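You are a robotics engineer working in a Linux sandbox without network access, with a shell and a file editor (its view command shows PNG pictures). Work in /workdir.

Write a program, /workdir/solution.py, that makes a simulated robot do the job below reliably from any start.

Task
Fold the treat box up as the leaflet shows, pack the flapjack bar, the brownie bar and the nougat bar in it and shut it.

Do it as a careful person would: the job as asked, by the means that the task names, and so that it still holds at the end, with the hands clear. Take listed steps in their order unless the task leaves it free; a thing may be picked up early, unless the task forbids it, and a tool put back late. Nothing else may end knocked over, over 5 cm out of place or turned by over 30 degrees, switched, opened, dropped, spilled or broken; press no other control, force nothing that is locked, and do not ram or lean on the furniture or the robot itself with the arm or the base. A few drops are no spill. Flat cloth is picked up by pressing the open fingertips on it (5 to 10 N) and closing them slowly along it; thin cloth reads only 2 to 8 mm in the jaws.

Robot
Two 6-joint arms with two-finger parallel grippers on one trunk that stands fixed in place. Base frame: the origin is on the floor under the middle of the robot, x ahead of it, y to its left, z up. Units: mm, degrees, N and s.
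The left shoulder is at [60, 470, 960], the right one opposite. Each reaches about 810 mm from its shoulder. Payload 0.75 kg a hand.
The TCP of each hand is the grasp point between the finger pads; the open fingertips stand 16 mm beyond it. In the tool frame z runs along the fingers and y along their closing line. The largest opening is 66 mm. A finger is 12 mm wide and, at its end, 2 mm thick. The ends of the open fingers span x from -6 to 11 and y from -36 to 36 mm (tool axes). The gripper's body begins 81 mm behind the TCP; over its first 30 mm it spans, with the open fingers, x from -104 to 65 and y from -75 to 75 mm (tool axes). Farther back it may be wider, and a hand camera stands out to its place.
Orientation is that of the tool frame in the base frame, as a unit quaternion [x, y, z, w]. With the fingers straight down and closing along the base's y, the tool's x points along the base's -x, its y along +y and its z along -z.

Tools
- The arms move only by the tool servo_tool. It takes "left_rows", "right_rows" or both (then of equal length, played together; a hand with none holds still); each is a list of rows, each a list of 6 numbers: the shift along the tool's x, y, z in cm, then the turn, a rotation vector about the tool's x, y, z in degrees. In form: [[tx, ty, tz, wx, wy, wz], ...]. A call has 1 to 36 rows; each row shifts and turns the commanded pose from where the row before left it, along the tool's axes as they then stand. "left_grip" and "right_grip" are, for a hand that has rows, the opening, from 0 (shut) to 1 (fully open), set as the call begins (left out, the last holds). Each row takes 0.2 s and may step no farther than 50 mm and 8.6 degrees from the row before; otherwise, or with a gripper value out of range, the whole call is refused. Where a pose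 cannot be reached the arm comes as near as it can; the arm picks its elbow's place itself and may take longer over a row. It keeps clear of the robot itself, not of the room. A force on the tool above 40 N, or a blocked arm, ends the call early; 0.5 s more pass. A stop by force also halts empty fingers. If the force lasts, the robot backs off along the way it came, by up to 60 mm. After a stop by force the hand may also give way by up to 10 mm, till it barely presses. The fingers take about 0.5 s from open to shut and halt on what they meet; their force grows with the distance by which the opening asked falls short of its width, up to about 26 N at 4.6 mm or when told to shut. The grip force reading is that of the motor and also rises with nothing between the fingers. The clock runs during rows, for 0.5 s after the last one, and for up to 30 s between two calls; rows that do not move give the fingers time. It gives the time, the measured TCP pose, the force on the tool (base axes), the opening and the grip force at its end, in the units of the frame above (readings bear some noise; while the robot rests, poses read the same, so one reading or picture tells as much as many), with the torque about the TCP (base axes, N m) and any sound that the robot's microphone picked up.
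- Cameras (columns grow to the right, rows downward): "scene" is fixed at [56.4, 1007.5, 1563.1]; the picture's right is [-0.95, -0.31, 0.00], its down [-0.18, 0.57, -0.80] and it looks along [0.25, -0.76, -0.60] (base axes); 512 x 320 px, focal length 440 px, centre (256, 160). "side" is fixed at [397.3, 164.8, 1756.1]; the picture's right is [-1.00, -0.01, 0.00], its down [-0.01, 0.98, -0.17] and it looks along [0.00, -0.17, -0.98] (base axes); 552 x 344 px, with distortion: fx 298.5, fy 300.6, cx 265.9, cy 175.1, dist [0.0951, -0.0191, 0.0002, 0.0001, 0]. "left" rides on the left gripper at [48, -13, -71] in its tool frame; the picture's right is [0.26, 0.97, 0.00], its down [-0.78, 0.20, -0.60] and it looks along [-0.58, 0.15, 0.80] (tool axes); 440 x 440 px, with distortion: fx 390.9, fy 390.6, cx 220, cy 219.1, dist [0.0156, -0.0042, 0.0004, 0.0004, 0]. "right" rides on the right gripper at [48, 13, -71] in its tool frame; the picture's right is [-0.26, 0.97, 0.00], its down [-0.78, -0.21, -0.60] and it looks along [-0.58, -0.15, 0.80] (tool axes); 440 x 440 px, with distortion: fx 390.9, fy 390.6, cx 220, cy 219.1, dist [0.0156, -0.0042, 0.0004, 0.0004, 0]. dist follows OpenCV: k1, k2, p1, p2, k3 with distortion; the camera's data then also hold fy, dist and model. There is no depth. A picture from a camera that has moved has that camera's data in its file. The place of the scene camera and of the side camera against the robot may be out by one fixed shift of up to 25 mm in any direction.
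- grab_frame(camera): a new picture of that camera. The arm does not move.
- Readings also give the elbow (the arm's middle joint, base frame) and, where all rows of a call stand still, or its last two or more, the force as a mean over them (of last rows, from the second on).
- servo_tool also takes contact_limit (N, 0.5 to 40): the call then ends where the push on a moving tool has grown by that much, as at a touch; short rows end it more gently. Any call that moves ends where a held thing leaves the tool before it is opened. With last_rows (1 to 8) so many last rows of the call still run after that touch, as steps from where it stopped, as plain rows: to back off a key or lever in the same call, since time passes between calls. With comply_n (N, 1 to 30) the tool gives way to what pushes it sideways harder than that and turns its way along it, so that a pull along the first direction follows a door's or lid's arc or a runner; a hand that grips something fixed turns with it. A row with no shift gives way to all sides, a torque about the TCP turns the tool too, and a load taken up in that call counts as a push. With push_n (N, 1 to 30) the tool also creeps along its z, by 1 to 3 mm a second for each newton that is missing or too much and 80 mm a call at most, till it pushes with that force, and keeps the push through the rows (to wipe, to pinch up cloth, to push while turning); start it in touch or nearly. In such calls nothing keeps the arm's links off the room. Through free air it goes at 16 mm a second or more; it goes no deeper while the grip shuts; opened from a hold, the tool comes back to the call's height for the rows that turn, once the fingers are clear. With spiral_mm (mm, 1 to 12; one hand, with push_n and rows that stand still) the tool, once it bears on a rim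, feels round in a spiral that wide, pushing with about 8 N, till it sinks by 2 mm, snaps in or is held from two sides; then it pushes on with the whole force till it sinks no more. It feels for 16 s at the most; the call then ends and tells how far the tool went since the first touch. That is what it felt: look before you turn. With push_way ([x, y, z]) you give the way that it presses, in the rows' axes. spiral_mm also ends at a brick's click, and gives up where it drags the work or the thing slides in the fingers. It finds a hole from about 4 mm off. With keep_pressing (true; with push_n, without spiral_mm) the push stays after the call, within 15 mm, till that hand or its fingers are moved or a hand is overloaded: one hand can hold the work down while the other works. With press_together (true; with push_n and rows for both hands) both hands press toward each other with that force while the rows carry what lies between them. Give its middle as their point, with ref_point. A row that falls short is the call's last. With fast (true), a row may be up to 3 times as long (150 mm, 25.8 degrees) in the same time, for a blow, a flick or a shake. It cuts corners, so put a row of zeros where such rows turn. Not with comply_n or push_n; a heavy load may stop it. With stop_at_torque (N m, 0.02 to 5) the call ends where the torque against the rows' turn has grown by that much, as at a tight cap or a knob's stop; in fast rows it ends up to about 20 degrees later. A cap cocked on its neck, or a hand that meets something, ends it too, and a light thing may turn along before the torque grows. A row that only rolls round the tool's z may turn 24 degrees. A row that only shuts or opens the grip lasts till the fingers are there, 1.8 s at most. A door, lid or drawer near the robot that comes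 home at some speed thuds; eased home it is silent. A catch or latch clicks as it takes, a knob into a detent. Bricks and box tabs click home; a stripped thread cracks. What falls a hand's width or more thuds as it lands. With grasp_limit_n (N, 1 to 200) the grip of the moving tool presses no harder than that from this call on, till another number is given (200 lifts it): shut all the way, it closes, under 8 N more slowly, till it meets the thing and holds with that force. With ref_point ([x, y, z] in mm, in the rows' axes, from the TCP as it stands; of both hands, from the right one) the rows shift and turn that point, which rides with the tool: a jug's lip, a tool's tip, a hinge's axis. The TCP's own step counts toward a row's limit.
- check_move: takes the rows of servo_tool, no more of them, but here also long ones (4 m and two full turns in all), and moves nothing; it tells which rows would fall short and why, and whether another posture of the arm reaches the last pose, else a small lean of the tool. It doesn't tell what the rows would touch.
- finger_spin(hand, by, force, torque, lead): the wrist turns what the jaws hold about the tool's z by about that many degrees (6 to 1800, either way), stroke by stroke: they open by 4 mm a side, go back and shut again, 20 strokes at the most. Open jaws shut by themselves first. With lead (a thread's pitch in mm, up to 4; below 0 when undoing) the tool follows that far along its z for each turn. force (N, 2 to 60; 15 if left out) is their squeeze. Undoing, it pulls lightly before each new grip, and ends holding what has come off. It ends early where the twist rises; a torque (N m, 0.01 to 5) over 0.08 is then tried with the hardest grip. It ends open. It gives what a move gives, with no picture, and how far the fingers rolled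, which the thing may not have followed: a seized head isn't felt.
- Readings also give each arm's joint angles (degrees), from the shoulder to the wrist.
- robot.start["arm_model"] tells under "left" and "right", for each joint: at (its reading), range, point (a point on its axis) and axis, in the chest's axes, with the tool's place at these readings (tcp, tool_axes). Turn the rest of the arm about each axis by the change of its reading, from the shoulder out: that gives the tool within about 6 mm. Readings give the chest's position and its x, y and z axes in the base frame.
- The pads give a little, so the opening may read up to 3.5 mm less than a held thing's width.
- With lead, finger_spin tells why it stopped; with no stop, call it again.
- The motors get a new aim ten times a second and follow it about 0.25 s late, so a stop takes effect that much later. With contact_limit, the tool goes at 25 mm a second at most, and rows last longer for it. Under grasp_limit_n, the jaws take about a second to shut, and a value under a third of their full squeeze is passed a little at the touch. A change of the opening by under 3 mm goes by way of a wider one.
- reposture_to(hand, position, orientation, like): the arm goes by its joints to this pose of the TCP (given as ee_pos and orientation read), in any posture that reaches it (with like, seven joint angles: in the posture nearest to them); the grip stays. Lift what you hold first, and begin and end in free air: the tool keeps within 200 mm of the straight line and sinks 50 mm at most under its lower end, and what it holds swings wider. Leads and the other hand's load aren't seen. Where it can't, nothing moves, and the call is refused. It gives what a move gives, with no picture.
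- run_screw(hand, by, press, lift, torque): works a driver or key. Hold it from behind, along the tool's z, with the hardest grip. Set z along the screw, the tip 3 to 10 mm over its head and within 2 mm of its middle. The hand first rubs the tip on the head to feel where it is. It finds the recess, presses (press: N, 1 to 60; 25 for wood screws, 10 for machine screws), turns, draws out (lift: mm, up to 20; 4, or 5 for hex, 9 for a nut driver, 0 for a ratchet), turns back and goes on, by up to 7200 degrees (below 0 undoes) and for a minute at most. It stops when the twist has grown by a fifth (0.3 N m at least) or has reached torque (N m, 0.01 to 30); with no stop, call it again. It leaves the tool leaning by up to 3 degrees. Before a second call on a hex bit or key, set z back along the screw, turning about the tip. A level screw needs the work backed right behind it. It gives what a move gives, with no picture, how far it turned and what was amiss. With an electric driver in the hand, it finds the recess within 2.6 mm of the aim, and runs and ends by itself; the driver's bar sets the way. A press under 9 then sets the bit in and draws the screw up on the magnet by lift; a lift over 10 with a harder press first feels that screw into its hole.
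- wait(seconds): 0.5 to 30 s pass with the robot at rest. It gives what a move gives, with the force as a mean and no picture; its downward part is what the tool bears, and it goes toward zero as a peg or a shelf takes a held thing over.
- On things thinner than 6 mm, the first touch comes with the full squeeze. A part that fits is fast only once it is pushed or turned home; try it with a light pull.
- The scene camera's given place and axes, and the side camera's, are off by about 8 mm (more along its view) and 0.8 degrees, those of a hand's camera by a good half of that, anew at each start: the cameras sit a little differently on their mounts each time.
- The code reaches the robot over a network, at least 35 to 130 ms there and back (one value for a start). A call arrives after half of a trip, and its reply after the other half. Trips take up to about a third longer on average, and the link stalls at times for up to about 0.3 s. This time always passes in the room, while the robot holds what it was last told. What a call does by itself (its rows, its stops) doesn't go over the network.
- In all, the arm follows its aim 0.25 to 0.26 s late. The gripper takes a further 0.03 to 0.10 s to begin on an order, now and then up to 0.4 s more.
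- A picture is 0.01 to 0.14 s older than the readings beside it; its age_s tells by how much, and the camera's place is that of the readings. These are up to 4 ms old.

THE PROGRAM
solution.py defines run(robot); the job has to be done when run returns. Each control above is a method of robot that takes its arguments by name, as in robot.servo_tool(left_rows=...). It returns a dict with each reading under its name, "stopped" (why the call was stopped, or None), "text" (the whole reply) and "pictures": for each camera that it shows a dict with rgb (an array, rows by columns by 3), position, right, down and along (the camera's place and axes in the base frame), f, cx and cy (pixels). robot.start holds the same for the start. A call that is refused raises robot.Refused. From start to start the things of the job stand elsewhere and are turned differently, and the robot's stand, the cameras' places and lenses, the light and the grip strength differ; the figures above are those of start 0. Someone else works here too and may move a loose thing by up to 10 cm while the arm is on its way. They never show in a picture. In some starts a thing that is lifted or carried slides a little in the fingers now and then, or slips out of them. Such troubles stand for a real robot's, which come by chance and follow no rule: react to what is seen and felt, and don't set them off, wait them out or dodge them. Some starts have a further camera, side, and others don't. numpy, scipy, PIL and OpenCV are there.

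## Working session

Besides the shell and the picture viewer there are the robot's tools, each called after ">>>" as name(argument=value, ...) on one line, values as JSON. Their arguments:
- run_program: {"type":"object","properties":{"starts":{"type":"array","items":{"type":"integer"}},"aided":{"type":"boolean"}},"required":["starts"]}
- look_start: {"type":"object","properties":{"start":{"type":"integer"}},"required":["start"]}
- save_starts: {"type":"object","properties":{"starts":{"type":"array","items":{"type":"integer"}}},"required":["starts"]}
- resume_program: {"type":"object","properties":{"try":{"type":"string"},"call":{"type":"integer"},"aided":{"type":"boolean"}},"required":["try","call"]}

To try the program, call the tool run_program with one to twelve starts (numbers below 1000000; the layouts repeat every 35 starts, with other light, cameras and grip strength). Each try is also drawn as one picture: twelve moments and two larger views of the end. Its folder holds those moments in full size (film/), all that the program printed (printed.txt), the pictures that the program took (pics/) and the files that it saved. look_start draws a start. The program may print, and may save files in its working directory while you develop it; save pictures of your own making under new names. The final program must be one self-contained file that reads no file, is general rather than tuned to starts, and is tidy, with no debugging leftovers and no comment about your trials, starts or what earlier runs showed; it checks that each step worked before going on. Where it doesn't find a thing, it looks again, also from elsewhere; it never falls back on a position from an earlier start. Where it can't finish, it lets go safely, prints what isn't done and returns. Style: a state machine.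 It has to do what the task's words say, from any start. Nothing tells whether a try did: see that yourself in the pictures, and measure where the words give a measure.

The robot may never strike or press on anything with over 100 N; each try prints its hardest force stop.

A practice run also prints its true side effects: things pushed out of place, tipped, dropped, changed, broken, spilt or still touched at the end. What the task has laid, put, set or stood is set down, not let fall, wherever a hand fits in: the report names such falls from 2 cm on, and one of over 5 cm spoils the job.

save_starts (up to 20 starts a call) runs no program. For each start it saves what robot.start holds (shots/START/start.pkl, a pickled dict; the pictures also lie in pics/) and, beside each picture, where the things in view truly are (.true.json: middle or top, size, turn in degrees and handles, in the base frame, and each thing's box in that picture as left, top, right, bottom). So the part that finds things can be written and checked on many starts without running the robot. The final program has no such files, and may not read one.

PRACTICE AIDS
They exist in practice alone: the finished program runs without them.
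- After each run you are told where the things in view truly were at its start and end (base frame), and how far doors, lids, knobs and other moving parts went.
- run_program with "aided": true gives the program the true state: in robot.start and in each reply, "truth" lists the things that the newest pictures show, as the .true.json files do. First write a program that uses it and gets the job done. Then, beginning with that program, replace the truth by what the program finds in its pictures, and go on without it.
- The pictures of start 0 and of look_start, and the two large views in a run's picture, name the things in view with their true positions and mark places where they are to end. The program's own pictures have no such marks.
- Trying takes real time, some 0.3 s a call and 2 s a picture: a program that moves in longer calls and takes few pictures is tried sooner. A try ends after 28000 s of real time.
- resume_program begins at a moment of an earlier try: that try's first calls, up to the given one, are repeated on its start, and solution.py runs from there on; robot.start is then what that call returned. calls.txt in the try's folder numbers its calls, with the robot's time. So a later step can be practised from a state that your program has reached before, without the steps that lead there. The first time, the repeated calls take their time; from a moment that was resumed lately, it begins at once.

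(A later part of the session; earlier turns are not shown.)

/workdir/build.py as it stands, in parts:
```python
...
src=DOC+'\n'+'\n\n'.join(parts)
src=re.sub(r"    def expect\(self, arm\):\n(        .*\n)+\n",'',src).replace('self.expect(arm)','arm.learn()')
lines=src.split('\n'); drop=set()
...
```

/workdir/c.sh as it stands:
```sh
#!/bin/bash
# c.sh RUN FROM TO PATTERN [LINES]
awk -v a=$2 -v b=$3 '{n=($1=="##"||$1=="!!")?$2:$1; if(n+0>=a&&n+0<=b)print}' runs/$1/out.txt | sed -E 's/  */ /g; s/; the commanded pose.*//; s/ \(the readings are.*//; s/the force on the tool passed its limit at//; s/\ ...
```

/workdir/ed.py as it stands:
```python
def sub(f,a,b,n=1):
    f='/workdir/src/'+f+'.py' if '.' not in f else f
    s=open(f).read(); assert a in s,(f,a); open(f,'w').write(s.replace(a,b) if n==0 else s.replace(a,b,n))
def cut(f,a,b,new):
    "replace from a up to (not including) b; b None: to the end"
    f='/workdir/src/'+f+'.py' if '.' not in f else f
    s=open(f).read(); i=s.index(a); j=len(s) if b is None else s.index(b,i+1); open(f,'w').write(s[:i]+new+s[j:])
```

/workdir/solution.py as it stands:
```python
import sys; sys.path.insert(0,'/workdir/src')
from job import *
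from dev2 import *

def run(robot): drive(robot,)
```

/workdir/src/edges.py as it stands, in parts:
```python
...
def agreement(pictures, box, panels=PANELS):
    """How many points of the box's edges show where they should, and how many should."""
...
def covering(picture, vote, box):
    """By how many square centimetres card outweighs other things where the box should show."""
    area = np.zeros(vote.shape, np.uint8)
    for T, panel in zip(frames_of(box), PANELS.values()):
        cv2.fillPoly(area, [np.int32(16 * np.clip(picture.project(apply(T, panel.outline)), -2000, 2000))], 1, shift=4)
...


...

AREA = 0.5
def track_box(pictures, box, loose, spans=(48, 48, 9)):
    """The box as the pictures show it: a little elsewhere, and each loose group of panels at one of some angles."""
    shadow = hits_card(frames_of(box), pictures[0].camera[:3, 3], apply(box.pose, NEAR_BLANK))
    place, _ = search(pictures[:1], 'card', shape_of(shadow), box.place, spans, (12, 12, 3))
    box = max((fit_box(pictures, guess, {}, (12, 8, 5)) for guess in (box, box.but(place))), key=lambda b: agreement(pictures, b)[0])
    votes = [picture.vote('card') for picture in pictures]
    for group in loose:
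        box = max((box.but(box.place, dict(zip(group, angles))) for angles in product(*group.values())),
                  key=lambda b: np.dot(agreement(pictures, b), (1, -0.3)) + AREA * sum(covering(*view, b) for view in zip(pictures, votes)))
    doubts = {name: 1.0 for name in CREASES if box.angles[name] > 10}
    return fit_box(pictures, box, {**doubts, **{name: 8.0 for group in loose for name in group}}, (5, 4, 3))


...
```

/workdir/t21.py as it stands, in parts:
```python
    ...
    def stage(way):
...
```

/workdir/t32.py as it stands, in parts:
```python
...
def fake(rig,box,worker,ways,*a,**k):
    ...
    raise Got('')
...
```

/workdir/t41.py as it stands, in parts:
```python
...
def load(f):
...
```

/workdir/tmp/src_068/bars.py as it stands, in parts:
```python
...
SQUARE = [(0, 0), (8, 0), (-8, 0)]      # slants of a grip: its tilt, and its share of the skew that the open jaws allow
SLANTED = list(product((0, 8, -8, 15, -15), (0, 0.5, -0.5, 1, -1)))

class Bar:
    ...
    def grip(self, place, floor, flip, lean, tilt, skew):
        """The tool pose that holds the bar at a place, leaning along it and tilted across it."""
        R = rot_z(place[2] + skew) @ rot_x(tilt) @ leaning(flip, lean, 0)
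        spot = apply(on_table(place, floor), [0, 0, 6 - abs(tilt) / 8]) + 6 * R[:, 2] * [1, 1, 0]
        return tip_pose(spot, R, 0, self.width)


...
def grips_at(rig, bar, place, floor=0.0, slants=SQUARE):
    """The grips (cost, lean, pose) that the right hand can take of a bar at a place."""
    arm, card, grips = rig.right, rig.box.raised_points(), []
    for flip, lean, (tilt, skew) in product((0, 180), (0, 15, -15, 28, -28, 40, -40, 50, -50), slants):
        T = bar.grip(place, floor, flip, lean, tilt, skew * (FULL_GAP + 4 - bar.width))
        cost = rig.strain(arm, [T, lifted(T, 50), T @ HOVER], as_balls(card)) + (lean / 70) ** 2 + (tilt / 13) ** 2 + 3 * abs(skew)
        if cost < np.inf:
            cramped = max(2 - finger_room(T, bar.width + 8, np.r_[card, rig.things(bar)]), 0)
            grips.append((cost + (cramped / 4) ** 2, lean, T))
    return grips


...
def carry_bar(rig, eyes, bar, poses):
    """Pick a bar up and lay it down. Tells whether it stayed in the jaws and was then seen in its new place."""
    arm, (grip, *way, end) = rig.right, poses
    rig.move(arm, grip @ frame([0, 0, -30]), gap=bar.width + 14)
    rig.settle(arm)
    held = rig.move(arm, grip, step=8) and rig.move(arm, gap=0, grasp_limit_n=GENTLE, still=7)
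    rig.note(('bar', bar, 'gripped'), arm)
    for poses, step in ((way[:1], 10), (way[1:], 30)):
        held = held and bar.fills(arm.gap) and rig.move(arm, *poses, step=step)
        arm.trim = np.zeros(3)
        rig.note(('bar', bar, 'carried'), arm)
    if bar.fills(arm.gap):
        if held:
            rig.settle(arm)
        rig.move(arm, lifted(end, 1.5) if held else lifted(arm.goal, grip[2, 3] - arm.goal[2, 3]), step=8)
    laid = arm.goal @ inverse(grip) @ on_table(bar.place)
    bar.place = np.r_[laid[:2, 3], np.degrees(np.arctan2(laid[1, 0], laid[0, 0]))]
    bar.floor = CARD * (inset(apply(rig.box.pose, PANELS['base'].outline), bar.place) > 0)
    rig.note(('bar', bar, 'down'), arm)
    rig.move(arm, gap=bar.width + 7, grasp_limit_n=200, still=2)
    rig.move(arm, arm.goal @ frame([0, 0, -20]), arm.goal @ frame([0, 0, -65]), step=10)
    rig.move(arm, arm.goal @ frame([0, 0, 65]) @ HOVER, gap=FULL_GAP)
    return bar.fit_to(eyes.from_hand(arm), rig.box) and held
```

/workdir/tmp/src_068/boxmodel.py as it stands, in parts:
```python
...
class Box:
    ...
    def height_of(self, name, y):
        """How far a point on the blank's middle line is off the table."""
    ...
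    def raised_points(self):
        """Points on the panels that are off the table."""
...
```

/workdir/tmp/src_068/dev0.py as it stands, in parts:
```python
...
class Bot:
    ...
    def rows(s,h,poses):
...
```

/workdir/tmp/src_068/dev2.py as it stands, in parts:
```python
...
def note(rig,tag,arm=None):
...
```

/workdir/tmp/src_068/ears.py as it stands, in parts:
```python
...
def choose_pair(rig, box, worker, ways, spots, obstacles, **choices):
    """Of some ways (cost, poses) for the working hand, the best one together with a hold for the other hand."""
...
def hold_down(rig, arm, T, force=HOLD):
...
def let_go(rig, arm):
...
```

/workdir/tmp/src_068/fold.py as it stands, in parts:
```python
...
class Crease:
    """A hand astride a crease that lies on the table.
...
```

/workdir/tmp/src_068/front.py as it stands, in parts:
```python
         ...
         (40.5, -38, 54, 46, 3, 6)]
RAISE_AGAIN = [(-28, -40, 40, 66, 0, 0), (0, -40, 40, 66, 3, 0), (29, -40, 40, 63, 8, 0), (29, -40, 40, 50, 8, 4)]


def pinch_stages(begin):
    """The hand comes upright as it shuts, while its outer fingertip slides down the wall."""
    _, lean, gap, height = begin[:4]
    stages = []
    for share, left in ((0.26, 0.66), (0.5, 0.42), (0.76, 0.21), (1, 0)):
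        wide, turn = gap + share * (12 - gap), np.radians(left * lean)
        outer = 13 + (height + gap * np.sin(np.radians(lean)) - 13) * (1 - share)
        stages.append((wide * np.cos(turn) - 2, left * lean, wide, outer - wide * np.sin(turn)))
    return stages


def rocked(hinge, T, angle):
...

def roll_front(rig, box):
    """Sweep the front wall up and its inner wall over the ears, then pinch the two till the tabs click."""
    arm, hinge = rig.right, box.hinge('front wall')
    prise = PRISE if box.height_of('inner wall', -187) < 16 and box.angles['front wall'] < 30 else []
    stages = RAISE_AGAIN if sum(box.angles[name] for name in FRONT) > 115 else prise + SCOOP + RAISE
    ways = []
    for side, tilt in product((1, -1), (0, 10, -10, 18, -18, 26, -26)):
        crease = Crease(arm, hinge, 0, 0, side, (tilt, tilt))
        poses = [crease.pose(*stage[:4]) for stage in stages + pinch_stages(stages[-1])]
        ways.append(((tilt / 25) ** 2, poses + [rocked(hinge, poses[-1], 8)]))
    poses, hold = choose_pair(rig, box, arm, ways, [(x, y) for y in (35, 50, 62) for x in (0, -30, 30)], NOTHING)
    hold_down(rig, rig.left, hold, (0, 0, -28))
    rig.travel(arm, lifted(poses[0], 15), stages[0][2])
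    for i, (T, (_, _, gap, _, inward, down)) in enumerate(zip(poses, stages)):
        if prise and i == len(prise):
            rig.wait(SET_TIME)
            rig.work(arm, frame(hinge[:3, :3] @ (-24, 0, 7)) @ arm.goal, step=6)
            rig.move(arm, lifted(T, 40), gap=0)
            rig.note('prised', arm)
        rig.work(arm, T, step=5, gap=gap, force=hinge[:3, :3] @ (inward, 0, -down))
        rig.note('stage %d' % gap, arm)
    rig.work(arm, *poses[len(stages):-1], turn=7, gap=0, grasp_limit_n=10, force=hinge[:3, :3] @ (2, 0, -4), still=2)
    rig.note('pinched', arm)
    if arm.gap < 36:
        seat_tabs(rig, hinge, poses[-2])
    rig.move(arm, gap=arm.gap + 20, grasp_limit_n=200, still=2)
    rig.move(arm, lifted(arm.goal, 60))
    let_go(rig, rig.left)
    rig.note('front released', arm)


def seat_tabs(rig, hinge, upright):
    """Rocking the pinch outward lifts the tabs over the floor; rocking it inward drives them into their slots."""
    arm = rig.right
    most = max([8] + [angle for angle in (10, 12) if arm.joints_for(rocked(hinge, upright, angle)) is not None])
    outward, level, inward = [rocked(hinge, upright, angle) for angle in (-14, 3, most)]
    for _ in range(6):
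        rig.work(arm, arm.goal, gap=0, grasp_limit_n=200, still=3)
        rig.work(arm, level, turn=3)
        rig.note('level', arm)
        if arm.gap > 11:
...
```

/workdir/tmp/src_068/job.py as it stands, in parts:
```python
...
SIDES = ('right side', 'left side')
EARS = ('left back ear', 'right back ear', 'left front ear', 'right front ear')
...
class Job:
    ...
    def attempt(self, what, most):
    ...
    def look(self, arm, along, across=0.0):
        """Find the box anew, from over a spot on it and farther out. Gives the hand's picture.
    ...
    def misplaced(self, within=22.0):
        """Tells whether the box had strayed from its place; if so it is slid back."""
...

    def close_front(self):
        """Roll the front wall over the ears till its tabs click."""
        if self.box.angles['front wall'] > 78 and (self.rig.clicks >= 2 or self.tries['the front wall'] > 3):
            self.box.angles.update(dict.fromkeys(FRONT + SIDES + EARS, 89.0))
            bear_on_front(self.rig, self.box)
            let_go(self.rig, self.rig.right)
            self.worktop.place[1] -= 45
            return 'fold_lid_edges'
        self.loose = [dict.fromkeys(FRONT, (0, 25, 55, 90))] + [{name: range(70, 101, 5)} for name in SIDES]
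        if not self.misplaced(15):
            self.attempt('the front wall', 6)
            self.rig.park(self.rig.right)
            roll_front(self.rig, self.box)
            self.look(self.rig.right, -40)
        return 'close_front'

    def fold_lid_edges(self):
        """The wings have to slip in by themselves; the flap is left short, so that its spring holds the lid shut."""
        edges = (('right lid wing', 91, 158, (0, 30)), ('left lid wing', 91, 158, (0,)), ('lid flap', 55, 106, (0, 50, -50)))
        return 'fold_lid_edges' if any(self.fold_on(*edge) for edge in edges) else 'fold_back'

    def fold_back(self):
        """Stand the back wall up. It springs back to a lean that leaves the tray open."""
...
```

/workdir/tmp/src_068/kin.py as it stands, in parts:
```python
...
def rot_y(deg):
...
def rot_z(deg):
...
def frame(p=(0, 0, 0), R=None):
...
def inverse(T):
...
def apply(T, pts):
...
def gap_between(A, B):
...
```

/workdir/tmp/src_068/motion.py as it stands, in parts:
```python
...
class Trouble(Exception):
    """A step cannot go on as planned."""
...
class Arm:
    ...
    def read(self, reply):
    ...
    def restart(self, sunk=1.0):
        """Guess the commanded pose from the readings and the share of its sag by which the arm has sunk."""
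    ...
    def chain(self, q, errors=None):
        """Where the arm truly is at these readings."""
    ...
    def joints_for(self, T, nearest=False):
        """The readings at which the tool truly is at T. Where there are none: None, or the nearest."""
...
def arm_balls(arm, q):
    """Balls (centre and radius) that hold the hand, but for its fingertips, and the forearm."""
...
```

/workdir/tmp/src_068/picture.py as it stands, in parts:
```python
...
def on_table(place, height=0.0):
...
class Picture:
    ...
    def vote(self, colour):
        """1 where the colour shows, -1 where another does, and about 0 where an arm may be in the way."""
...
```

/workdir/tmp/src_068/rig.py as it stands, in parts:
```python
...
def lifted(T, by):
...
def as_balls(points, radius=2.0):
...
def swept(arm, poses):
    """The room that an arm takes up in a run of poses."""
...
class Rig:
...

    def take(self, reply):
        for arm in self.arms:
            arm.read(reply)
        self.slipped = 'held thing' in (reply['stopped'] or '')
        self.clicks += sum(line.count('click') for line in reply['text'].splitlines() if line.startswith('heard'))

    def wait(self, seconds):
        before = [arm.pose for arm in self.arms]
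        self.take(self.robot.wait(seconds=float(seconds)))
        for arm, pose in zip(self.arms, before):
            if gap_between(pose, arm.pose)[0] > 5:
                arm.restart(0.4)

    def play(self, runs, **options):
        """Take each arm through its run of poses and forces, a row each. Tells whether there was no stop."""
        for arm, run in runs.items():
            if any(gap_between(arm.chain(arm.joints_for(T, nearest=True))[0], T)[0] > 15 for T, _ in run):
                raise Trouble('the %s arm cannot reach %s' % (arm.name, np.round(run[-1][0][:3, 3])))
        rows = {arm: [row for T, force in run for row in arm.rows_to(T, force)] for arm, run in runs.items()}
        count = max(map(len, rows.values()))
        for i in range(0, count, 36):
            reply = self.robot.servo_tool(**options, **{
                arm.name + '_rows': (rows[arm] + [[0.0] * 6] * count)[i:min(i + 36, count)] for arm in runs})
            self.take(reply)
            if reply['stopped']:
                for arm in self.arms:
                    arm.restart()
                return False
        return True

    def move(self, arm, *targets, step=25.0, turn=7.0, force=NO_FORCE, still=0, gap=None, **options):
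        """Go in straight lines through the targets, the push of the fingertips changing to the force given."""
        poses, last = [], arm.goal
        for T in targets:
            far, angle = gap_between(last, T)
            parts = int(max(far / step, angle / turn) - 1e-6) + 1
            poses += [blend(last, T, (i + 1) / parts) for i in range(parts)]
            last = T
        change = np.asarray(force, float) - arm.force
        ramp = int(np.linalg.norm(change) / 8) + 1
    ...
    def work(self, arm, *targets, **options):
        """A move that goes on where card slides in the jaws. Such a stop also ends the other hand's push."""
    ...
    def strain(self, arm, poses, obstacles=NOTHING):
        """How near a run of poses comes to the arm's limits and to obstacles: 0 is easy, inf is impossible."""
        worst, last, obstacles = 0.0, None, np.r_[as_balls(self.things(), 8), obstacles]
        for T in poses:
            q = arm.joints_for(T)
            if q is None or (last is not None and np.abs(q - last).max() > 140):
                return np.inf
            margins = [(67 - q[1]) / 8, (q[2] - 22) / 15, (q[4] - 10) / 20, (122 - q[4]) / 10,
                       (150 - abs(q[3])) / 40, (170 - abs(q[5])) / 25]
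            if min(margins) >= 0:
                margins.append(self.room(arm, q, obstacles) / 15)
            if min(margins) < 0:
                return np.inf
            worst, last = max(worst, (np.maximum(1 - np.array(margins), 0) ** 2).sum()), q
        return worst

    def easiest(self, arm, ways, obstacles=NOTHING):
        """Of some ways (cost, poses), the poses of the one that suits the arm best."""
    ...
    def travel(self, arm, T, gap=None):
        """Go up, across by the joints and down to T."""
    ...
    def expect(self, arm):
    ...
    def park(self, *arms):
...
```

```bash
cd /workdir && for s in 37 67; do awk '/close_front/{p=1} /fold_lid_edges/{p=0} p' runs/068_start$s/out.txt | grep -vE "stage 66|LOOK" | sed -E 's/  */ /g; s/\[ /[/g; s/ L=.* F=/ F=/' | tail -n +9| head -19 | cut -c1-120; done; X='s/ L=.* F=/ F=/' ./c.sh 068_start22 470 485 . 12;  X='s/ L=.* F=/ F=/' ./c.sh 068_start35 499 515 . 12
```

```text
491 stage 0 e [1.7 -1.9 -0.7] g 0.0/23 F [7 1 -4] [411, 60] -1 F=16 T=70 I=9
492 stage 0 e [2. -0.8 0.3] g 0.0/23 F [0 -3 -4] [411, 60] -1 F=30 T=71 I=9
493 stage 54 e [2.3 2.4 3. ] g 53.9/0 F [1 -1 5] [411, 60] -1 F=50 T=68 I=8
494 stage 54 e [2.1 0.8 1.3] g 53.9/0 F [-5 -8 4] [411, 60] -1 F=66 T=66 I=7
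495 stage 54 e [1.6 -0.8 0.3] g 53.9/0 F [-4 -8 5] [411, 60] -1 F=85 T=56 I=5
496 stage 54 e [0.9 -0.4 -0.1] g 53.9/0 F [-4 -9 5] [411, 60] -1 F=91 T=64 I=8
497 stage 54 e [1. 0.1 1.5] g 54.3/0 F [-5 -9 10] [411, 60] -1 F=91 T=70 I=22
 !! 498 ['stopped in row 9 (right hand): the held thing left the tool; the commanded pose is now the measured one']
500 pinched e [-0.5 6.8 2.9] g 21.3/8 F [-5 -7 5] [411, 61] -1 F=90 T=98 I=59
502 level e [-0.6 6. 3.1] g 20.5/28 F [-6 -8 3] [411, 61] -1 F=89 T=97 I=61
505 level e [-0.7 1.8 3.5] g 11.0/19 F [-7 -10 5] [411, 61] -1 F=90 T=69 I=106
 !! 506 ['heard: click, click']
506 inward e [-0.3 -0.6 2.6] g 11.0/29 F [-11 -16 16] [411, 62] -1 F=91 T=80 I=100
510 front released e [-0.8 -0.4 -1.2] g 29.3/0 F [1 2 -3] [408, 63] -1 F=90 T=80 I=99
## 514 close_front t=1072 real 767
517 borne e [-0.4 2. -0.8] g 0.0/22 F [-5 -2 21] [408, 63] -1 F=90 T=90 I=90
465 stage 0 e [1.4 0. 1.8] g 0.0/23 F [6 4 -4] [394, 66] -1 F=15 T=70 I=9
466 stage 0 e [1.2 0.8 1.4] g 0.0/24 F [-1 -4 -5] [394, 66] -1 F=28 T=72 I=9
467 stage 54 e [1. 3.3 4.5] g 53.8/0 F [2 -1 5] [394, 66] -1 F=41 T=75 I=9
468 stage 54 e [1.1 0.8 2.1] g 53.5/0 F [-4 -8 4] [394, 66] -1 F=54 T=77 I=9
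469 stage 54 e [1.3 1. 2.5] g 53.5/0 F [-5 -8 3] [394, 66] -1 F=75 T=67 I=7
470 stage 54 e [0.1 1.5 0.9] g 53.5/0 F [-4 -8 6] [394, 66] -1 F=92 T=64 I=6
471 stage 54 e [0.4 2.2 5.6] g 53.8/0 F [-8 -13 14] [394, 66] -1 F=92 T=56 I=30
472 pinched e [-0.8 7.9 3.2] g 28.1/1 F [0 0 5] [394, 66] -1 F=88 T=77 I=77
474 level e [-1. 2.5 3.9] g 8.4/33 F [-7 -11 5] [394, 66] -1 F=90 T=71 I=109
475 inward e [-0.9 1. 2.9] g 11.0/33 F [-10 -15 15] [394, 66] -1 F=90 T=78 I=103
478 level e [-0.9 2. 0.3] g 8.4/33 F [3 7 -6] [394, 66] -1 F=90 T=76 I=104
 !! 479 ['heard: click, click']
479 inward e [-0.7 0.7 -0.6] g 11.3/33 F [-9 -14 13] [394, 66] -1 F=91 T=80 I=101
483 front released e [0.5 0.1 0.1] g 29.3/0 F [0 0 -5] [393, 67] 0 F=90 T=79 I=100
## 487 close_front t=970 real 650
490 borne e [-0.6 1.4 -0. ] g 0.0/25 F [-5 -5 21] [393, 68] 0 F=90 T=81 I=98
470 LOOK [407 67 1] [0.2 -0.1 -0. ] F=51/54 T=37/30 I=70/89 0.85
## 470 close_front t=979 real 681
476 stage 40 e [-3.5 0.5 -1.9] g 40.0/0 F [0 -1 3] [407, 63] 1 F=51 T=37 I=70
477 stage 40 e [-1.4 2.6 0.2] g 40.2/0 F [-5 -7 3] [407, 63] 1 F=57 T=37 I=69
478 stage 40 e [-2.2 3.4 9.2] g 40.5/2 F [-12 -21 14] [407, 63] 1 F=93 T=31 I=62
479 stage 40 e [-2. 14.5 20.4] g 39.0/0 F [-7 -10 19] [407, 64] 1 F=107 T=26 I=52
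480 pinched e [0.7 -0.6 1.3] g 6.9/8 F [-9 -13 7] [407, 64] 1 F=91 T=58 I=125
482 level e [0.4 -1.2 0.8] g 6.7/8 F [-8 -13 2] [407, 64] 1 F=90 T=58 I=125
483 inward e [1.2 -0.5 -1.5] g 6.9/8 F [-7 -10 11] [407, 64] 1 F=96 T=58 I=125
505 stage 40 e [-0.2 -2.2 -0.3] g 39.9/0 F [0 0 3] [409, 69] 1 F=46 T=48 I=31
506 stage 40 e [-3.1 1.3 2.5] g 39.8/0 F [-5 -6 2] [409, 69] 1 F=57 T=52 I=32
507 stage 40 e [-3. 5.6 12.5] g 40.0/1 F [-9 -15 12] [409, 69] 1 F=93 T=56 I=31
508 stage 40 e [-2.9 12.4 23.8] g 38.9/0 F [-7 -14 21] [409, 69] 1 F=102 T=52 I=22
509 pinched e [-1.3 19.1 30.4] g 0.0/26 F [-4 -2 22] [409, 69] 1 F=110 T=78 I=19
511 level e [-1.5 21.1 29.4] g 0.0/25 F [-6 -4 17] [409, 69] 1 F=113 T=78 I=19
514 front released e [-2.4 0.5 0.4] g 20.0/0 F [1 3 -4] [409, 70] 1 F=66 T=50 I=29
```

```bash
cd /workdir && cat > /tmp/e.py <<'E'
from ed import *
sub('edges','AREA = 0.5\n','')
sub('edges','''                  key=lambda b: np.dot(agreement(pictures, b), (1, -0.3)) + AREA * sum(covering(*view, b) for view in zip(pictures, votes)))''',
'''                  key=lambda b: np.dot(agreement(pictures, b), (1, -0.3)) + 0.7 * sum(covering(*view, b) for view in views))''')
sub('edges',"votes = [picture.vote('card') for picture in pictures]","views = [(picture, picture.vote('card')) for picture in pictures]")
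sub('rig','''        self.slipped = 'held thing' in (reply['stopped'] or '')
        self.clicks += sum(line.count('click') for line in reply['text'].splitlines() if line.startswith('heard'))

    def wait(self, seconds):
        before = [arm.pose for arm in self.arms]
        self.take(self.robot.wait(seconds=float(seconds)))
        for arm, pose in zip(self.arms, before):
            if gap_between(pose, arm.pose)[0] > 5:
                arm.restart(0.4)
''','''            if reply['stopped']:
                arm.restart()
        self.slipped = 'held thing' in (reply['stopped'] or '')
        self.clicks += sum(line.count('click') for line in reply['text'].splitlines() if line.startswith('heard'))
        return not reply['stopped']

    def wait(self, seconds):
        before = [arm.pose for arm in self.arms]
        self.take(self.robot.wait(seconds=float(seconds)))
        for arm, pose in zip(self.arms, before):
            backed_off = gap_between(pose, arm.pose)[0] > 5 and np.linalg.norm(arm.felt) < 7
            if backed_off:
                self.note('BACKED OFF', arm)
                arm.restart(0.4)
''')
sub('rig','''    def take(self, reply):
''','''    def take(self, reply):
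        """Read a reply. Tells whether there was no stop, which makes both arms forget their commanded poses."""
''')
sub('rig','''            reply = self.robot.servo_tool(**options, **{
                arm.name + '_rows': (rows[arm] + [[0.0] * 6] * count)[i:min(i + 36, count)] for arm in runs})
            self.take(reply)
            if reply['stopped']:
                for arm in self.arms:
                    arm.restart()
                return False
''','''            part = {arm.name + '_rows': (rows[arm] + [[0.0] * 6] * count)[i:min(i + 36, count)] for arm in runs}
            if not self.take(self.robot.servo_tool(**part, **options)):
                return False
''')
sub('rig','''(q[2] - 22) / 15, (q[4] - 10) / 20, (122 - q[4]) / 10,
                       (150''','''(q[2] - 22) / 15, (150 - q[2]) / 15, (q[4] - 10) / 20,
                       (122 - q[4]) / 10, (150''')
cut('front','RAISE_AGAIN =','def pinch_stages','''

def raise_again_stages(angle):
    """A wall that has sprung back is raised by the outer fingertip, which keeps to one spot low on it."""
    stages = []
    for turn, radius, lean, push in ((angle - 8, 62, -52, 0), (angle - 8, 22, -52, 0), ((angle + 90) / 2, 21, -52, 3),
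                                     (90, 20, -50, 5), (91, 17, -38, 5)):
        inward, _, height = rot_y(turn) @ (-radius, 0, -CARD / 2) + rot_y(lean) @ (50, 0, 0)
        stages.append((inward, lean, 50, height, push, 0))
    return stages


''')
cut('front','def roll_front',None,'''def roll_front(rig, box):
    """Sweep the front wall up and its inner wall over the ears, then pinch the two and press the tabs home.

    The box may slide a little under the holding hand, and the working hand follows it.
    """
    arm, hinge = rig.right, box.hinge('front wall')
    prise = PRISE if box.height_of('inner wall', -187) < 16 and box.angles['front wall'] < 30 else []
    stages = raise_again_stages(min(box.angles['front wall'], 60)) if box.angles['front wall'] > 35 else prise + SCOOP + RAISE
    ways = []
    for side, tilt in product((1, -1), (0, 10, -10, 18, -18, 26, -26)):
        crease = Crease(arm, hinge, 0, 0, side, (tilt, tilt))
        poses = [crease.pose(*stage[:4]) for stage in stages + pinch_stages(stages[-1])]
        ways.append(((tilt / 25) ** 2, poses + [rocked(hinge, poses[-1], 8)]))
    poses, hold = choose_pair(rig, box, arm, ways, [(x, y) for y in (35, 50, 62) for x in (0, -30, 30)], NOTHING)
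    hold_down(rig, rig.left, hold, (0, 0, -28))
    held_at = apply(rig.left.pose, TIP)
    rig.travel(arm, lifted(poses[0], 15) @ frame([0, 0, -20]), stages[0][2])
    for i, (T, (_, _, gap, _, inward, down)) in enumerate(zip(poses, stages)):
        if prise and i == len(prise):
            rig.wait(SET_TIME)
            rig.work(arm, frame(hinge[:3, :3] @ (-24, 0, 7)) @ arm.goal, step=6)
            rig.move(arm, lifted(T, 40), gap=0)
            rig.expect(arm)
            rig.note('prised', arm)
        slid = frame(np.clip(apply(rig.left.pose, TIP) - held_at, -10, 10) * [1, 1, 0])
        rig.work(arm, slid @ T, step=5, gap=gap, force=hinge[:3, :3] @ (inward, 0, -down))
        if i == len(stages) - 2:
            short = hinge[:3, 0] @ (apply(arm.goal, TIP) - apply(arm.pose, TIP))
            rig.work(arm, arm.goal, force=arm.force + hinge[:3, 0] * np.clip(short, -3, 5))
        rig.note('stage %d slid %s' % (gap, slid[:2, 3]), arm)
    *pinch, upright, _ = [slid @ T for T in poses[len(stages):]]
    rig.work(arm, *pinch, upright, turn=7, gap=0, grasp_limit_n=10, force=hinge[:3, :3] @ (2, 0, -4), still=2)
    rig.note('pinched', arm)
    if 2 * CARD < arm.gap < 36 and pinch_shut(rig, slid @ hinge, upright):
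        seat_tabs(rig, slid @ hinge, upright)
    else:
        rig.move(arm, gap=arm.gap + 20, grasp_limit_n=200, still=2)
        let_go(rig, rig.left)
    rig.move(arm, gap=arm.gap + 20, grasp_limit_n=200, still=2)
    rig.move(arm, lifted(arm.goal, 60))
    rig.note('front released', arm)


def pinch_shut(rig, hinge, upright):
    """Rocking the pinch outward lifts the tabs over the floor. Tells whether the two walls came together."""
    arm = rig.right
    for _ in range(5):
        rig.work(arm, arm.goal, gap=0, grasp_limit_n=200, still=3)
        rig.work(arm, rocked(hinge, upright, 3), turn=3)
        rig.note('level', arm)
        if arm.gap < 11.5:
            return arm.gap > 2 * CARD
        rig.work(arm, rocked(hinge, upright, -14), turn=2, still=2)
    return False


def seat_tabs(rig, hinge, upright):
    """The left hand bears on the pinched wall, and the pinch rocks inward, till the tabs click into their slots."""
    left, right = rig.arms
    level, inward = [rocked(hinge, upright, angle) for angle in (3, 8)]
    let_go(rig, left)
    wall = hinge @ frame([apply(inverse(hinge) @ right.pose, TIP)[0] + 3, 0, 0])
    ways = []
    for along, swing, side, tilt in product((62, -62), (0, 20, -20, 40, -40), (1, -1), (0, 12, -12)):
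        crease = Crease(left, wall @ frame([0, along, 0], rot_z(180 + swing)), 0, 0, side, (tilt, tilt))
        ways.append(((tilt / 30) ** 2 + (swing / 80) ** 2, [crease.pose(x, -58, 0, z) for x, z in ((-60, 90), (16, 66), (16, 47))]))
    *coming, bearing = rig.easiest(left, ways, np.r_[swept(right, [level, inward]), as_balls(rig.box.but(rig.box.place, dict.fromkeys(FRONT, 90)).raised_points())])
    rig.travel(left, coming[0], 0)
    rig.move(left, *coming, step=12)
    rig.move(left, bearing, step=5)
    rig.move(left, force=(0, 0, -24), still=2)
    rig.note('left bears', left)
    for _ in range(4):
        rig.work(right, right.goal, right.goal, right.goal, level, turn=3, gap=0, grasp_limit_n=7, force=(0, 0, -6))
        rig.note('eased', right)
        if rig.clicks >= 2:
            break
        rig.work(right, level, gap=0, grasp_limit_n=200, still=3)
        rig.work(right, inward, turn=1.5, force=(0, 0, -12), still=2)
        rig.note('inward', right)
    rig.move(left, bearing, bearing, *coming[::-1], step=12)


def easiest_run(rig, arm, hinge, stages):
    """The poses for a run of stages (mm inward of a crease, height, lean, gap)."""
    creases = [Crease(arm, hinge, 0, 0, side, (tilt, tilt)) for side in (1, -1) for tilt in (0, 12, -12, 25, -25)]
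    return rig.easiest(arm, [((crease.tilts[0] / 30) ** 2, [crease.pose(inward, lean, gap, height) for inward, height, lean, gap in stages])
                             for crease in creases])


def bear_on_front(rig, box, later=()):
    """Press on top of the front wall with the underside of the right hand's shut fingers.

    Gives the poses for some later places of the fingertips (mm inward of the front crease, height).
    """
    arm = rig.right
    bearing, *poses = easiest_run(rig, arm, box.hinge('front wall'), [(*spot, -58, 0) for spot in [(16, 47), *later]])
    rig.travel(arm, lifted(bearing, 20), 0)
    rig.move(arm, bearing, step=5)
    rig.move(arm, force=(0, 0, -22), still=2)
    rig.note('borne', arm)
    return poses
''')
cut('job','    def close_front','    def fold_lid_edges','''    def close_front(self):
        """Roll the front wall over the ears till its tabs click."""
        rolled = sum(self.box.angles[name] for name in FRONT) > 245
        if self.box.angles['front wall'] > 78 and (rolled or self.rig.clicks >= 2):
            bear_on_front(self.rig, self.box)
            let_go(self.rig, self.rig.right)
            if self.rig.clicks >= 2 or self.tries['the front wall'] > 4:
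                self.box.angles.update(dict.fromkeys(FRONT + SIDES + EARS, 89.0))
                self.worktop.place[1] -= 45
                return 'fold_lid_edges'
        if self.misplaced(15):
            return 'close_front'
        self.attempt('the front wall', 8)
        self.loose = [dict.fromkeys(FRONT, (0, 25, 55, 90))] + [{name: range(55, 101, 5)} for name in SIDES]
        self.rig.park(self.rig.right)
        roll_front(self.rig, self.box)
        self.look(self.rig.right, -40)
        for name in SIDES:
            self.tries['squaring the ' + name] = 2
        return 'close_front' if self.rig.clicks >= 2 else 'square_sides'

''')
sub('bars',"SLANTED = list(product((0, 8, -8, 15, -15), (0, 0.5, -0.5, 1, -1)))","SLANTED = list(product((0, 8, -8, 11, -11, 15, -15), (0, 0.5, -0.5, 1, -1)))\nMOST_RISE = 9.5             # mm by which one fingertip may be higher than the other on a bar")
sub('bars',"""(0, 15, -15, 28, -28, 40, -40, 50, -50), slants):
""","""(0, 15, -15, 28, -28, 40, -40, 50, -50), slants):
        if bar.width * np.sin(np.radians(abs(tilt))) > MOST_RISE:
            continue
""")
sub('bars',"(tilt / 13) ** 2 + 3 * abs(skew)","(tilt * bar.width / 450) ** 2 + 1.6 * abs(skew)")
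sub('bars',"6 - abs(tilt) / 8]","6 - abs(tilt) * bar.width / 220]")
sub('bars',"""    rig.move(arm, grip @ frame([0, 0, -30]), gap=bar.width + 14)
""","""    skewed = abs(grip[:3, 1] @ on_table(bar.place)[:3, 0]) > 0.1
    rig.move(arm, grip @ frame([0, 0, -30]), gap=FULL_GAP if skewed else bar.width + 14)
""")
E
PYTHONPATH=. python3 /tmp/e.py && sed -i "s/.replace('self.expect(arm)','arm.learn()')/.replace('self.expect(arm)','arm.learn()').replace('rig.expect(arm)','arm.learn()')/" build.py && cat t31.py | head -30
```

```text
import sys,pickle,re,glob; sys.path.insert(0,'src')
from job import *
import job,ears,lid,front
np.set_printoptions(suppress=True,linewidth=200,precision=1)
class Got(Exception): pass
def fake(rig,box,worker,ways,*a,**k):
    p,h=ears.choose_pair(rig,box,worker,ways,*a,**k); i=[n for n,w in enumerate(ways) if w[1] is p][0]
    raise Got('way %d cost %.2f strain %.2f q0 %s q1 %s'%(i,ways[i][0],rig.strain(worker,p),np.int32(worker.joints_for(p[0])),np.int32(worker.joints_for(p[-1]))))
lid.choose_pair=front.choose_pair=fake
for s,n,f in ((6,594,lift_lid),(19,658,lift_lid),(16,682,lift_lid),(3,448,roll_front),(7,395,roll_front),(8,397,roll_front),(3,497,roll_front)):
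    j=pickle.load(open('runs/065_start%d/job%d.pkl'%(s,n),'rb'))
    try: f(j.rig,j.box)
    except (Got,Trouble) as e: print(s,j.box.place,e)
j=pickle.load(open('runs/065_start13/job541.pkl','rb'))
for al,ac in ((207,-64),(207,64),(0,-67),(0,67)):
    t=apply(j.box.pose,[ac,al,0]); arm=j.rig.left
    T,=j.rig.easiest(arm,[(8*(s[0]+ac/220)**2+2*s[1]**2,[T]) for T,s in j.eyes.viewpoints(arm,t,370)],as_balls(j.box.raised_points(),30))
    print(al,ac,(inverse(j.box.pose)@T@j.eyes.cameras['left'])[:3,3],arm.joints_for(T))
```

```bash
cd /workdir && cat > fake.py <<'E'
import sys,pickle,re,glob,time; sys.path.insert(0,'src')
from job import *
np.set_printoptions(suppress=True,linewidth=200,precision=1)
LOG=[]
def play(self,runs,**o):
    for arm,run in runs.items():
        for T,f in run:
            q=arm.joints_for(T,nearest=True)
            if gap_between(arm.chain(q)[0],T)[0]>15: raise Trouble('reach')
            arm.q=arm.goal_q=q; arm.goal=T; arm.force=np.asarray(f,float)
            a,b=[arm_balls(x,x.q) for x in self.arms]
            LOG.append((cdist(a[:,:3],b[:,:3])-a[:,3:]-b[:,3]).min())
        if arm.name+'_grip' in o: arm.gap=max(66*o[arm.name+'_grip'],8.4)
    return True
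Rig.play=play; Rig.wait=lambda s,t:None; Rig.expect=lambda s,a:True; Rig.note=lambda *a:None
def jobs(run,state,last=True):
    for d in sorted(glob.glob('runs/%s_start*'%run)):
        ns=re.findall(r'## (\d+) %s'%state,open(d+'/out.txt').read())
        if ns: yield d[5:],pickle.load(open('%s/job%s.pkl'%(d,ns[-1 if last else 0]),'rb'))
E
cat > t44.py <<'E'
from fake import *
def note(rig,tag,arm=None):
    if tag=='left bears': print(' bears',apply(inverse(rig.box.pose)@arm.goal,TIP),arm.goal[:3,2].round(2).tolist(),np.int32(arm.q),end='')
Rig.note=note
for n,j in jobs('068','close_front',False):
    for F in (0,50):
        LOG.clear(); t=time.time(); j.box.angles.update(dict.fromkeys(FRONT,F)); print(n[9:],F,np.int32(j.box.place),end='')
        try: j.rig.park(j.rig.right); roll_front(j.rig,j.box); print(' room %d'%min(LOG),'%.1fs'%(time.time()-t))
        except Trouble as e: print(e)
print(np.array(raise_again_stages(50)))
E
python3 t44.py
```

```text
22 0 [415  69   3] bears [-51.7 -91.8  48.5] [0.59, -0.61, -0.53] [-62  39 106 144  25 111] room 18 0.3s
22 50 [415  69   3] bears [-51.7 -91.8  48.5] [0.59, -0.61, -0.53] [-62  39 106 144  25 111] room 18 0.3s
35 0 [416  64  -1] bears [-51.7 -91.8  49. ] [0.68, -0.52, -0.52] [-67  40 103 124  30 131] room 22 0.3s
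35 50 [416  64  -1] bears [-51.7 -91.8  49. ] [0.68, -0.52, -0.52] [-67  40 103 124  30 131] room 23 0.3s
37 0 [410  61   0]the left arm finds no posture for its move
37 50 [410  61   0]the left arm finds no posture for its move
39 0 [414  60   0] bears [-51.7 -91.8  49. ] [0.7, -0.5, -0.52] [-68  41 102 122  33 136] room 25 0.2s
39 50 [414  60   0] bears [-51.7 -91.8  49. ] [0.7, -0.5, -0.52] [-68  41 102 122  33 136] room 24 0.2s
40 0 [418  49   0] bears [-51.7 -91.8  49. ] [0.69, -0.5, -0.52] [-66  42  99 113  32 135] room 24 0.5s
40 50 [418  49   0] bears [-51.7 -91.8  49. ] [0.69, -0.5, -0.52] [-66  42  99 113  32 135] room 22 0.2s
45 0 [397  67   0]the left arm finds no posture for its move
45 50 [397  67   0]the left arm finds no posture for its move
46 0 [398  64   0]the left arm finds no posture for its move
46 50 [398  64   0]the left arm finds no posture for its move
47 0 [392  88   0]the left arm finds no posture for its move
47 50 [392  88   0]the left arm finds no posture for its move
49 0 [415  58   3] bears [-51.7 -91.8  48.5] [0.58, -0.62, -0.53] [-62  40 103 142  23 109] room 18 0.2s
49 50 [415  58   3] bears [-51.7 -91.8  48.5] [0.58, -0.62, -0.53] [-62  40 103 142  23 109] room 18 0.2s
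63 0 [395  64   0]the left arm finds no posture for its move
63 50 [395  64   0]the left arm finds no posture for its move
66 0 [411  66   0]the left arm finds no posture for its move
66 50 [411  66   0]the left arm finds no posture for its move
67 0 [389  67   0]the left arm finds no posture for its move
67 50 [389  67   0]the left arm finds no posture for its move
[[-16.3 -52.   50.   79.8   0.    0. ]
 [ 13.4 -52.   50.   53.    0.    0. ]
 [ 22.2 -52.   50.   58.6   3.    0. ]
 [ 30.6 -50.   50.   58.3   5.    0. ]
 [ 38.2 -38.   50.   47.8   5.    0. ]]
```

```bash
cd /workdir && cat > t45.py <<'E'
from fake import *
for n,j in jobs('068','close_front',False):
    rig=j.rig; left,right=rig.arms; hinge=j.box.hinge('front wall'); j.box.angles.update(dict.fromkeys(FRONT,90))
    up=rig.easiest(right,[((t/25)**2,[Crease(right,hinge,0,0,s,(t,t)).pose(10,0,12,13)]) for s in (1,-1) for t in (0,10,-10,18,-18)])[0]
    obs=np.r_[swept(right,[up,rocked(hinge,up,3)]),as_balls(j.box.raised_points())]; o=[]
    for swing in (-75,-65,-55):
      for lean in (-58,-50):
        b=min((rig.strain(left,[Crease(left,hinge@frame([6.8,al,0],rot_z(swing)),0,0,s,(t,t)).pose(x,lean,0,z) for x,z in ((-20,100),(20,47))],obs),al,s,t) for al in (60,75) for s in (1,-1) for t in (0,12,-12))
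        o.append('%.1f/%d/%d/%d'%b)
    print(n[9:],np.int32(j.box.place),*o)
E
python3 t45.py
```

```text
22 [415  69   3] inf/60/-1/-12 inf/60/-1/-12 inf/60/-1/-12 inf/60/-1/-12 inf/60/-1/-12 inf/60/-1/-12
35 [416  64  -1] inf/60/-1/-12 inf/60/-1/-12 inf/60/-1/-12 inf/60/-1/-12 inf/60/-1/-12 inf/60/-1/-12
37 [410  61   0] 0.5/60/1/0 0.0/60/1/-12 0.6/60/1/-12 0.0/60/1/-12 0.3/60/1/-12 0.0/60/1/-12
39 [414  60   0] inf/60/-1/-12 inf/60/-1/-12 inf/60/-1/-12 inf/60/-1/-12 inf/60/-1/-12 inf/60/-1/-12
40 [418  49   0] 0.4/60/1/0 0.0/60/1/-12 0.2/60/1/-12 0.0/60/1/-12 0.7/60/-1/-12 0.0/75/-1/-12
45 [397  67   0] 0.7/60/1/0 0.0/60/1/0 0.7/75/1/0 0.0/60/1/-12 0.7/60/1/-12 0.0/60/1/-12
46 [398  64   0] 0.7/60/1/0 0.0/60/1/0 0.7/60/1/-12 0.0/60/1/-12 0.7/60/1/-12 0.0/60/1/-12
47 [392  88   0] inf/60/-1/-12 inf/60/-1/-12 inf/60/-1/-12 inf/60/-1/-12 inf/60/-1/-12 inf/60/-1/-12
49 [415  58   3] inf/60/-1/-12 inf/60/-1/-12 inf/60/-1/-12 inf/60/-1/-12 inf/60/-1/-12 inf/60/-1/-12
63 [395  64   0] 0.7/60/1/0 0.0/60/1/0 0.7/60/1/-12 0.0/60/1/-12 0.7/60/1/-12 0.0/60/1/-12
66 [411  66   0] inf/60/-1/-12 inf/60/-1/-12 inf/60/-1/-12 inf/60/-1/-12 inf/60/-1/-12 inf/60/-1/-12
67 [389  67   0] 0.7/60/1/0 0.1/60/1/0 0.7/60/1/-12 0.1/60/1/0 0.7/60/1/-12 0.0/60/1/-12
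```

```bash
cd /workdir && cat > t45.py <<'E'
from fake import *
for n,j in jobs('068','close_front',False):
    rig=j.rig; left,right=rig.arms; hinge=j.box.hinge('front wall'); j.box.angles.update(dict.fromkeys(FRONT,90)); o=[]
    st=PRISE+SCOOP+RAISE
    for side in (1,-1):
      W=[]
      for t in (0,10,-10,18,-18,26,-26):
        P=[Crease(right,hinge,0,0,side,(t,t)).pose(*s[:4]) for s in st+pinch_stages(st[-1])]; P.append(rocked(hinge,P[-1],8))
        W.append(((t/25)**2+rig.strain(right,P[::3]+P[-1:]),t,P[-2]))
      c,t,up=min(W,key=lambda w:w[0]); o.append('| s%d t%d c%.1f:'%(side,t,c))
      if c==np.inf: continue
      obs=np.r_[swept(right,[up,rocked(hinge,up,3)]),as_balls(j.box.raised_points())]
      for swing in (-70,-55):
        b=min((rig.strain(left,[Crease(left,hinge@frame([6.8,al,0],rot_z(swing)),0,0,s,(t,t)).pose(x,lean,0,z) for x,z in ((-20,90),(16,47))],obs),al,s,t,lean) for al in (60,78) for s in (1,-1) for t in (0,12,-12,25,-25) for lean in (-50,-58))
        o.append('%.1f/%d/%d/%d/%d'%b)
    print(n[9:],np.int32(j.box.place),*o)
E
python3 t45.py
```

```text
22 [415  69   3] | s1 t-10 c0.4: 0.0/60/1/-12/-50 0.0/60/1/-25/-50 | s-1 t0 cinf:
35 [416  64  -1] | s1 t-10 c0.4: 0.0/60/1/-12/-50 0.0/60/1/-12/-50 | s-1 t0 cinf:
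37 [410  61   0] | s1 t-10 c0.3: 0.1/60/1/-12/-50 0.0/60/1/-12/-50 | s-1 t0 cinf:
39 [414  60   0] | s1 t-10 c0.3: 0.0/60/1/-12/-50 0.0/60/1/-12/-50 | s-1 t0 cinf:
40 [418  49   0] | s1 t-10 c0.4: 0.0/60/1/-12/-50 0.0/60/1/-25/-50 | s-1 t0 cinf:
45 [397  67   0] | s1 t0 c0.5: 0.1/60/1/0/-50 0.1/60/1/-12/-50 | s-1 t0 cinf:
46 [398  64   0] | s1 t0 c0.6: 0.1/60/1/0/-50 0.1/60/1/-12/-50 | s-1 t0 cinf:
47 [392  88   0] | s1 t-10 c0.7: 0.2/60/-1/0/-50 0.1/60/1/-12/-50 | s-1 t0 cinf:
49 [415  58   3] | s1 t-10 c0.3: 0.0/60/1/-12/-50 0.0/60/1/-25/-50 | s-1 t0 cinf:
63 [395  64   0] | s1 t-10 c0.3: 0.2/60/1/0/-50 0.1/60/1/-12/-50 | s-1 t0 cinf:
66 [411  66   0] | s1 t-10 c0.4: 0.1/60/1/-12/-50 0.0/60/1/-12/-50 | s-1 t0 cinf:
67 [389  67   0] | s1 t-10 c0.5: 0.2/60/1/0/-50 0.1/60/1/-12/-50 | s-1 t0 cinf:
```

```bash
cd /workdir && cat > /tmp/e.py <<'E'
from ed import *
cut('front',"    wall = hinge @ frame([apply(inverse(hinge)","    rig.travel(left, coming[0], 0)",'''    inner, ways = apply(inverse(hinge) @ right.pose, TIP)[0] + 3, []
    for along, swing, side, tilt in product((60, 75), (-55, -40, -70), (1, -1), (0, -12, -25)):
        T = Crease(left, hinge @ frame([inner, along, 0], rot_z(swing)), 0, 0, side, (tilt, tilt)).pose(14, -50, 0, 44)
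        ways.append(((tilt / 40) ** 2 + abs(swing + 55) / 100 + along / 500,
                     [frame(hinge[:3, :3] @ by) @ T for by in ((110, 0, 30), (20, 0, 14), (0, 0, 14), (0, 0, 0))]))
    tray = rig.box.but(rig.box.place, dict.fromkeys(FRONT, 90)).raised_points()
    *coming, bearing = rig.easiest(left, ways, np.r_[swept(right, [level, inward]), as_balls(tray)])
''')
E
PYTHONPATH=. python3 /tmp/e.py && sed -i 's/LOG.append((cdist(a\[:,:3\],b\[:,:3\])-a\[:,3:\]-b\[:,3\]).min())/LOG.append(min((cdist(a[:,:3],b[:,:3])-a[:,3:]-b[:,3]).min(),*[finger_room(x.pose,x.gap,o[None,:3])-o[3] for x,B in zip(self.arms,(b,a)) for o in B[:10]]))/' fake.py && python3 t44.py | awk 'NR%2==1' | head -12
```

```text
22 0 [415  69   3] bears [-63.5 -71.5  46.2] [0.71, 0.31, -0.63] [-75  61  53  49  80 -33] room -11 0.6s
35 0 [416  64  -1] bears [-63.5 -71.5  46.2] [0.74, 0.24, -0.63] [-75  57  60  52  73 -34] room -11 0.6s
37 0 [410  61   0] bears [-63.5 -71.5  46.2] [0.74, 0.25, -0.63] [-77  58  59  54  75 -35] room -11 0.6s
39 0 [414  60   0] bears [-63.5 -71.5  46.2] [0.73, 0.27, -0.63] [-76  59  56  54  79 -32] room -11 0.5s
40 0 [418  49   0] bears [-46.8 -74.7  46.2] [0.77, 0.06, -0.63] [-72  54  68  54  63 -32] room -20 0.8s
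45 0 [397  67   0] bears [-46.8 -74.7  45.5] [0.72, 0.25, -0.64] [-74  57  60  49  76 -25] room -23 0.8s
46 0 [398  64   0] bears [-46.8 -74.7  45.5] [0.72, 0.25, -0.64] [-74  59  58  50  77 -25] room -23 0.8s
47 0 [392  88   0] bears [-46.8 -74.7  45.5] [0.72, 0.26, -0.64] [-73  53  69  46  72 -30] room -23 0.6s
49 0 [415  58   3] bears [-46.8 -74.7  46.2] [0.77, 0.1, -0.63] [-73  55  65  55  63 -34] room -20 0.5s
63 0 [395  64   0] bears [-46.8 -74.7  45.5] [0.72, 0.25, -0.64] [-76  58  58  53  78 -26] room -23 0.8s
66 0 [411  66   0] bears [-63.5 -71.5  46.2] [0.73, 0.26, -0.63] [-75  57  60  50  75 -34] room -11 0.5s
67 0 [389  67   0] bears [-46.8 -74.7  45.5] [0.72, 0.26, -0.64] [-76  58  59  50  75 -27] room -23 0.8s
```

```bash
cd /workdir && cat > t46.py <<'E'
from fake import *
import fake
for n,j in jobs('068','close_front',False):
    if n[9:] not in ('22','63'): continue
    rig=j.rig; rig.park(rig.right)
    def pl(self,runs,**o):
        LOG.clear(); fake.play(self,runs,**o)
        if self.left in runs: print(np.int32(apply(inverse(j.box.pose)@self.left.goal,TIP)),np.int32(LOG).tolist()[::2],int(LOG[-1]))
        if self.left in runs and self.left.force[2]==-24: print(np.int32(apply(inverse(j.box.pose),arm_balls(self.right,self.right.q)[:8,:3])).tolist())
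        return True
    Rig.play=pl; roll_front(rig,j.box)
E
python3 t46.py
```

```text
[ 0 35 58] [64, 64, 64, 64, 64] 64
[ 0 35  3] [64, 64] 64
[ 0 35  3] [64, 64] 64
[ 0 35 73] [28, 27, 45] 45
[-63  38  76] [41, 30, 14, 11, 9, 10, 3, 8, 4, 16, 0, -6, 4, 29] 30
[-63 -71  60] [30, 31, 21, 3, -7, -9] -9
[-63 -71  46] [-7, -2] -2
[-63 -71  46] [-2, -2, -2] -2
[[-16, -19, 126], [-16, -133, 132], [-17, -51, 132], [-17, -101, 134], [61, -75, 149], [24, -75, 153], [-62, -64, 103], [-62, -90, 104]]
[-63  38  76] [1, -2, -9, -11, 6, 24, 31] 30
[ 0 35 58] [64, 64, 64, 64, 64] 64
[ 0 35  3] [64, 64] 64
[ 0 35  3] [64, 64] 64
[ 0 35 73] [28, 27, 45] 45
[-46  35  75] [41, 31, 16, 10, 9, 9, 3, 7, 1, 10, -10, -18, -4, 18] 20
[-46 -74  59] [20, 12, 5, -14, -19, -21] -21
[-46 -74  45] [-18, -14] -14
[-46 -74  45] [-14, -14, -14] -14
[[-16, -19, 126], [-16, -133, 132], [-17, -51, 132], [-17, -101, 134], [61, -75, 149], [24, -75, 153], [-62, -64, 103], [-62, -90, 104]]
[-46  35  75] [-11, -14, -21, -22, -10, 6, 12] 17
```

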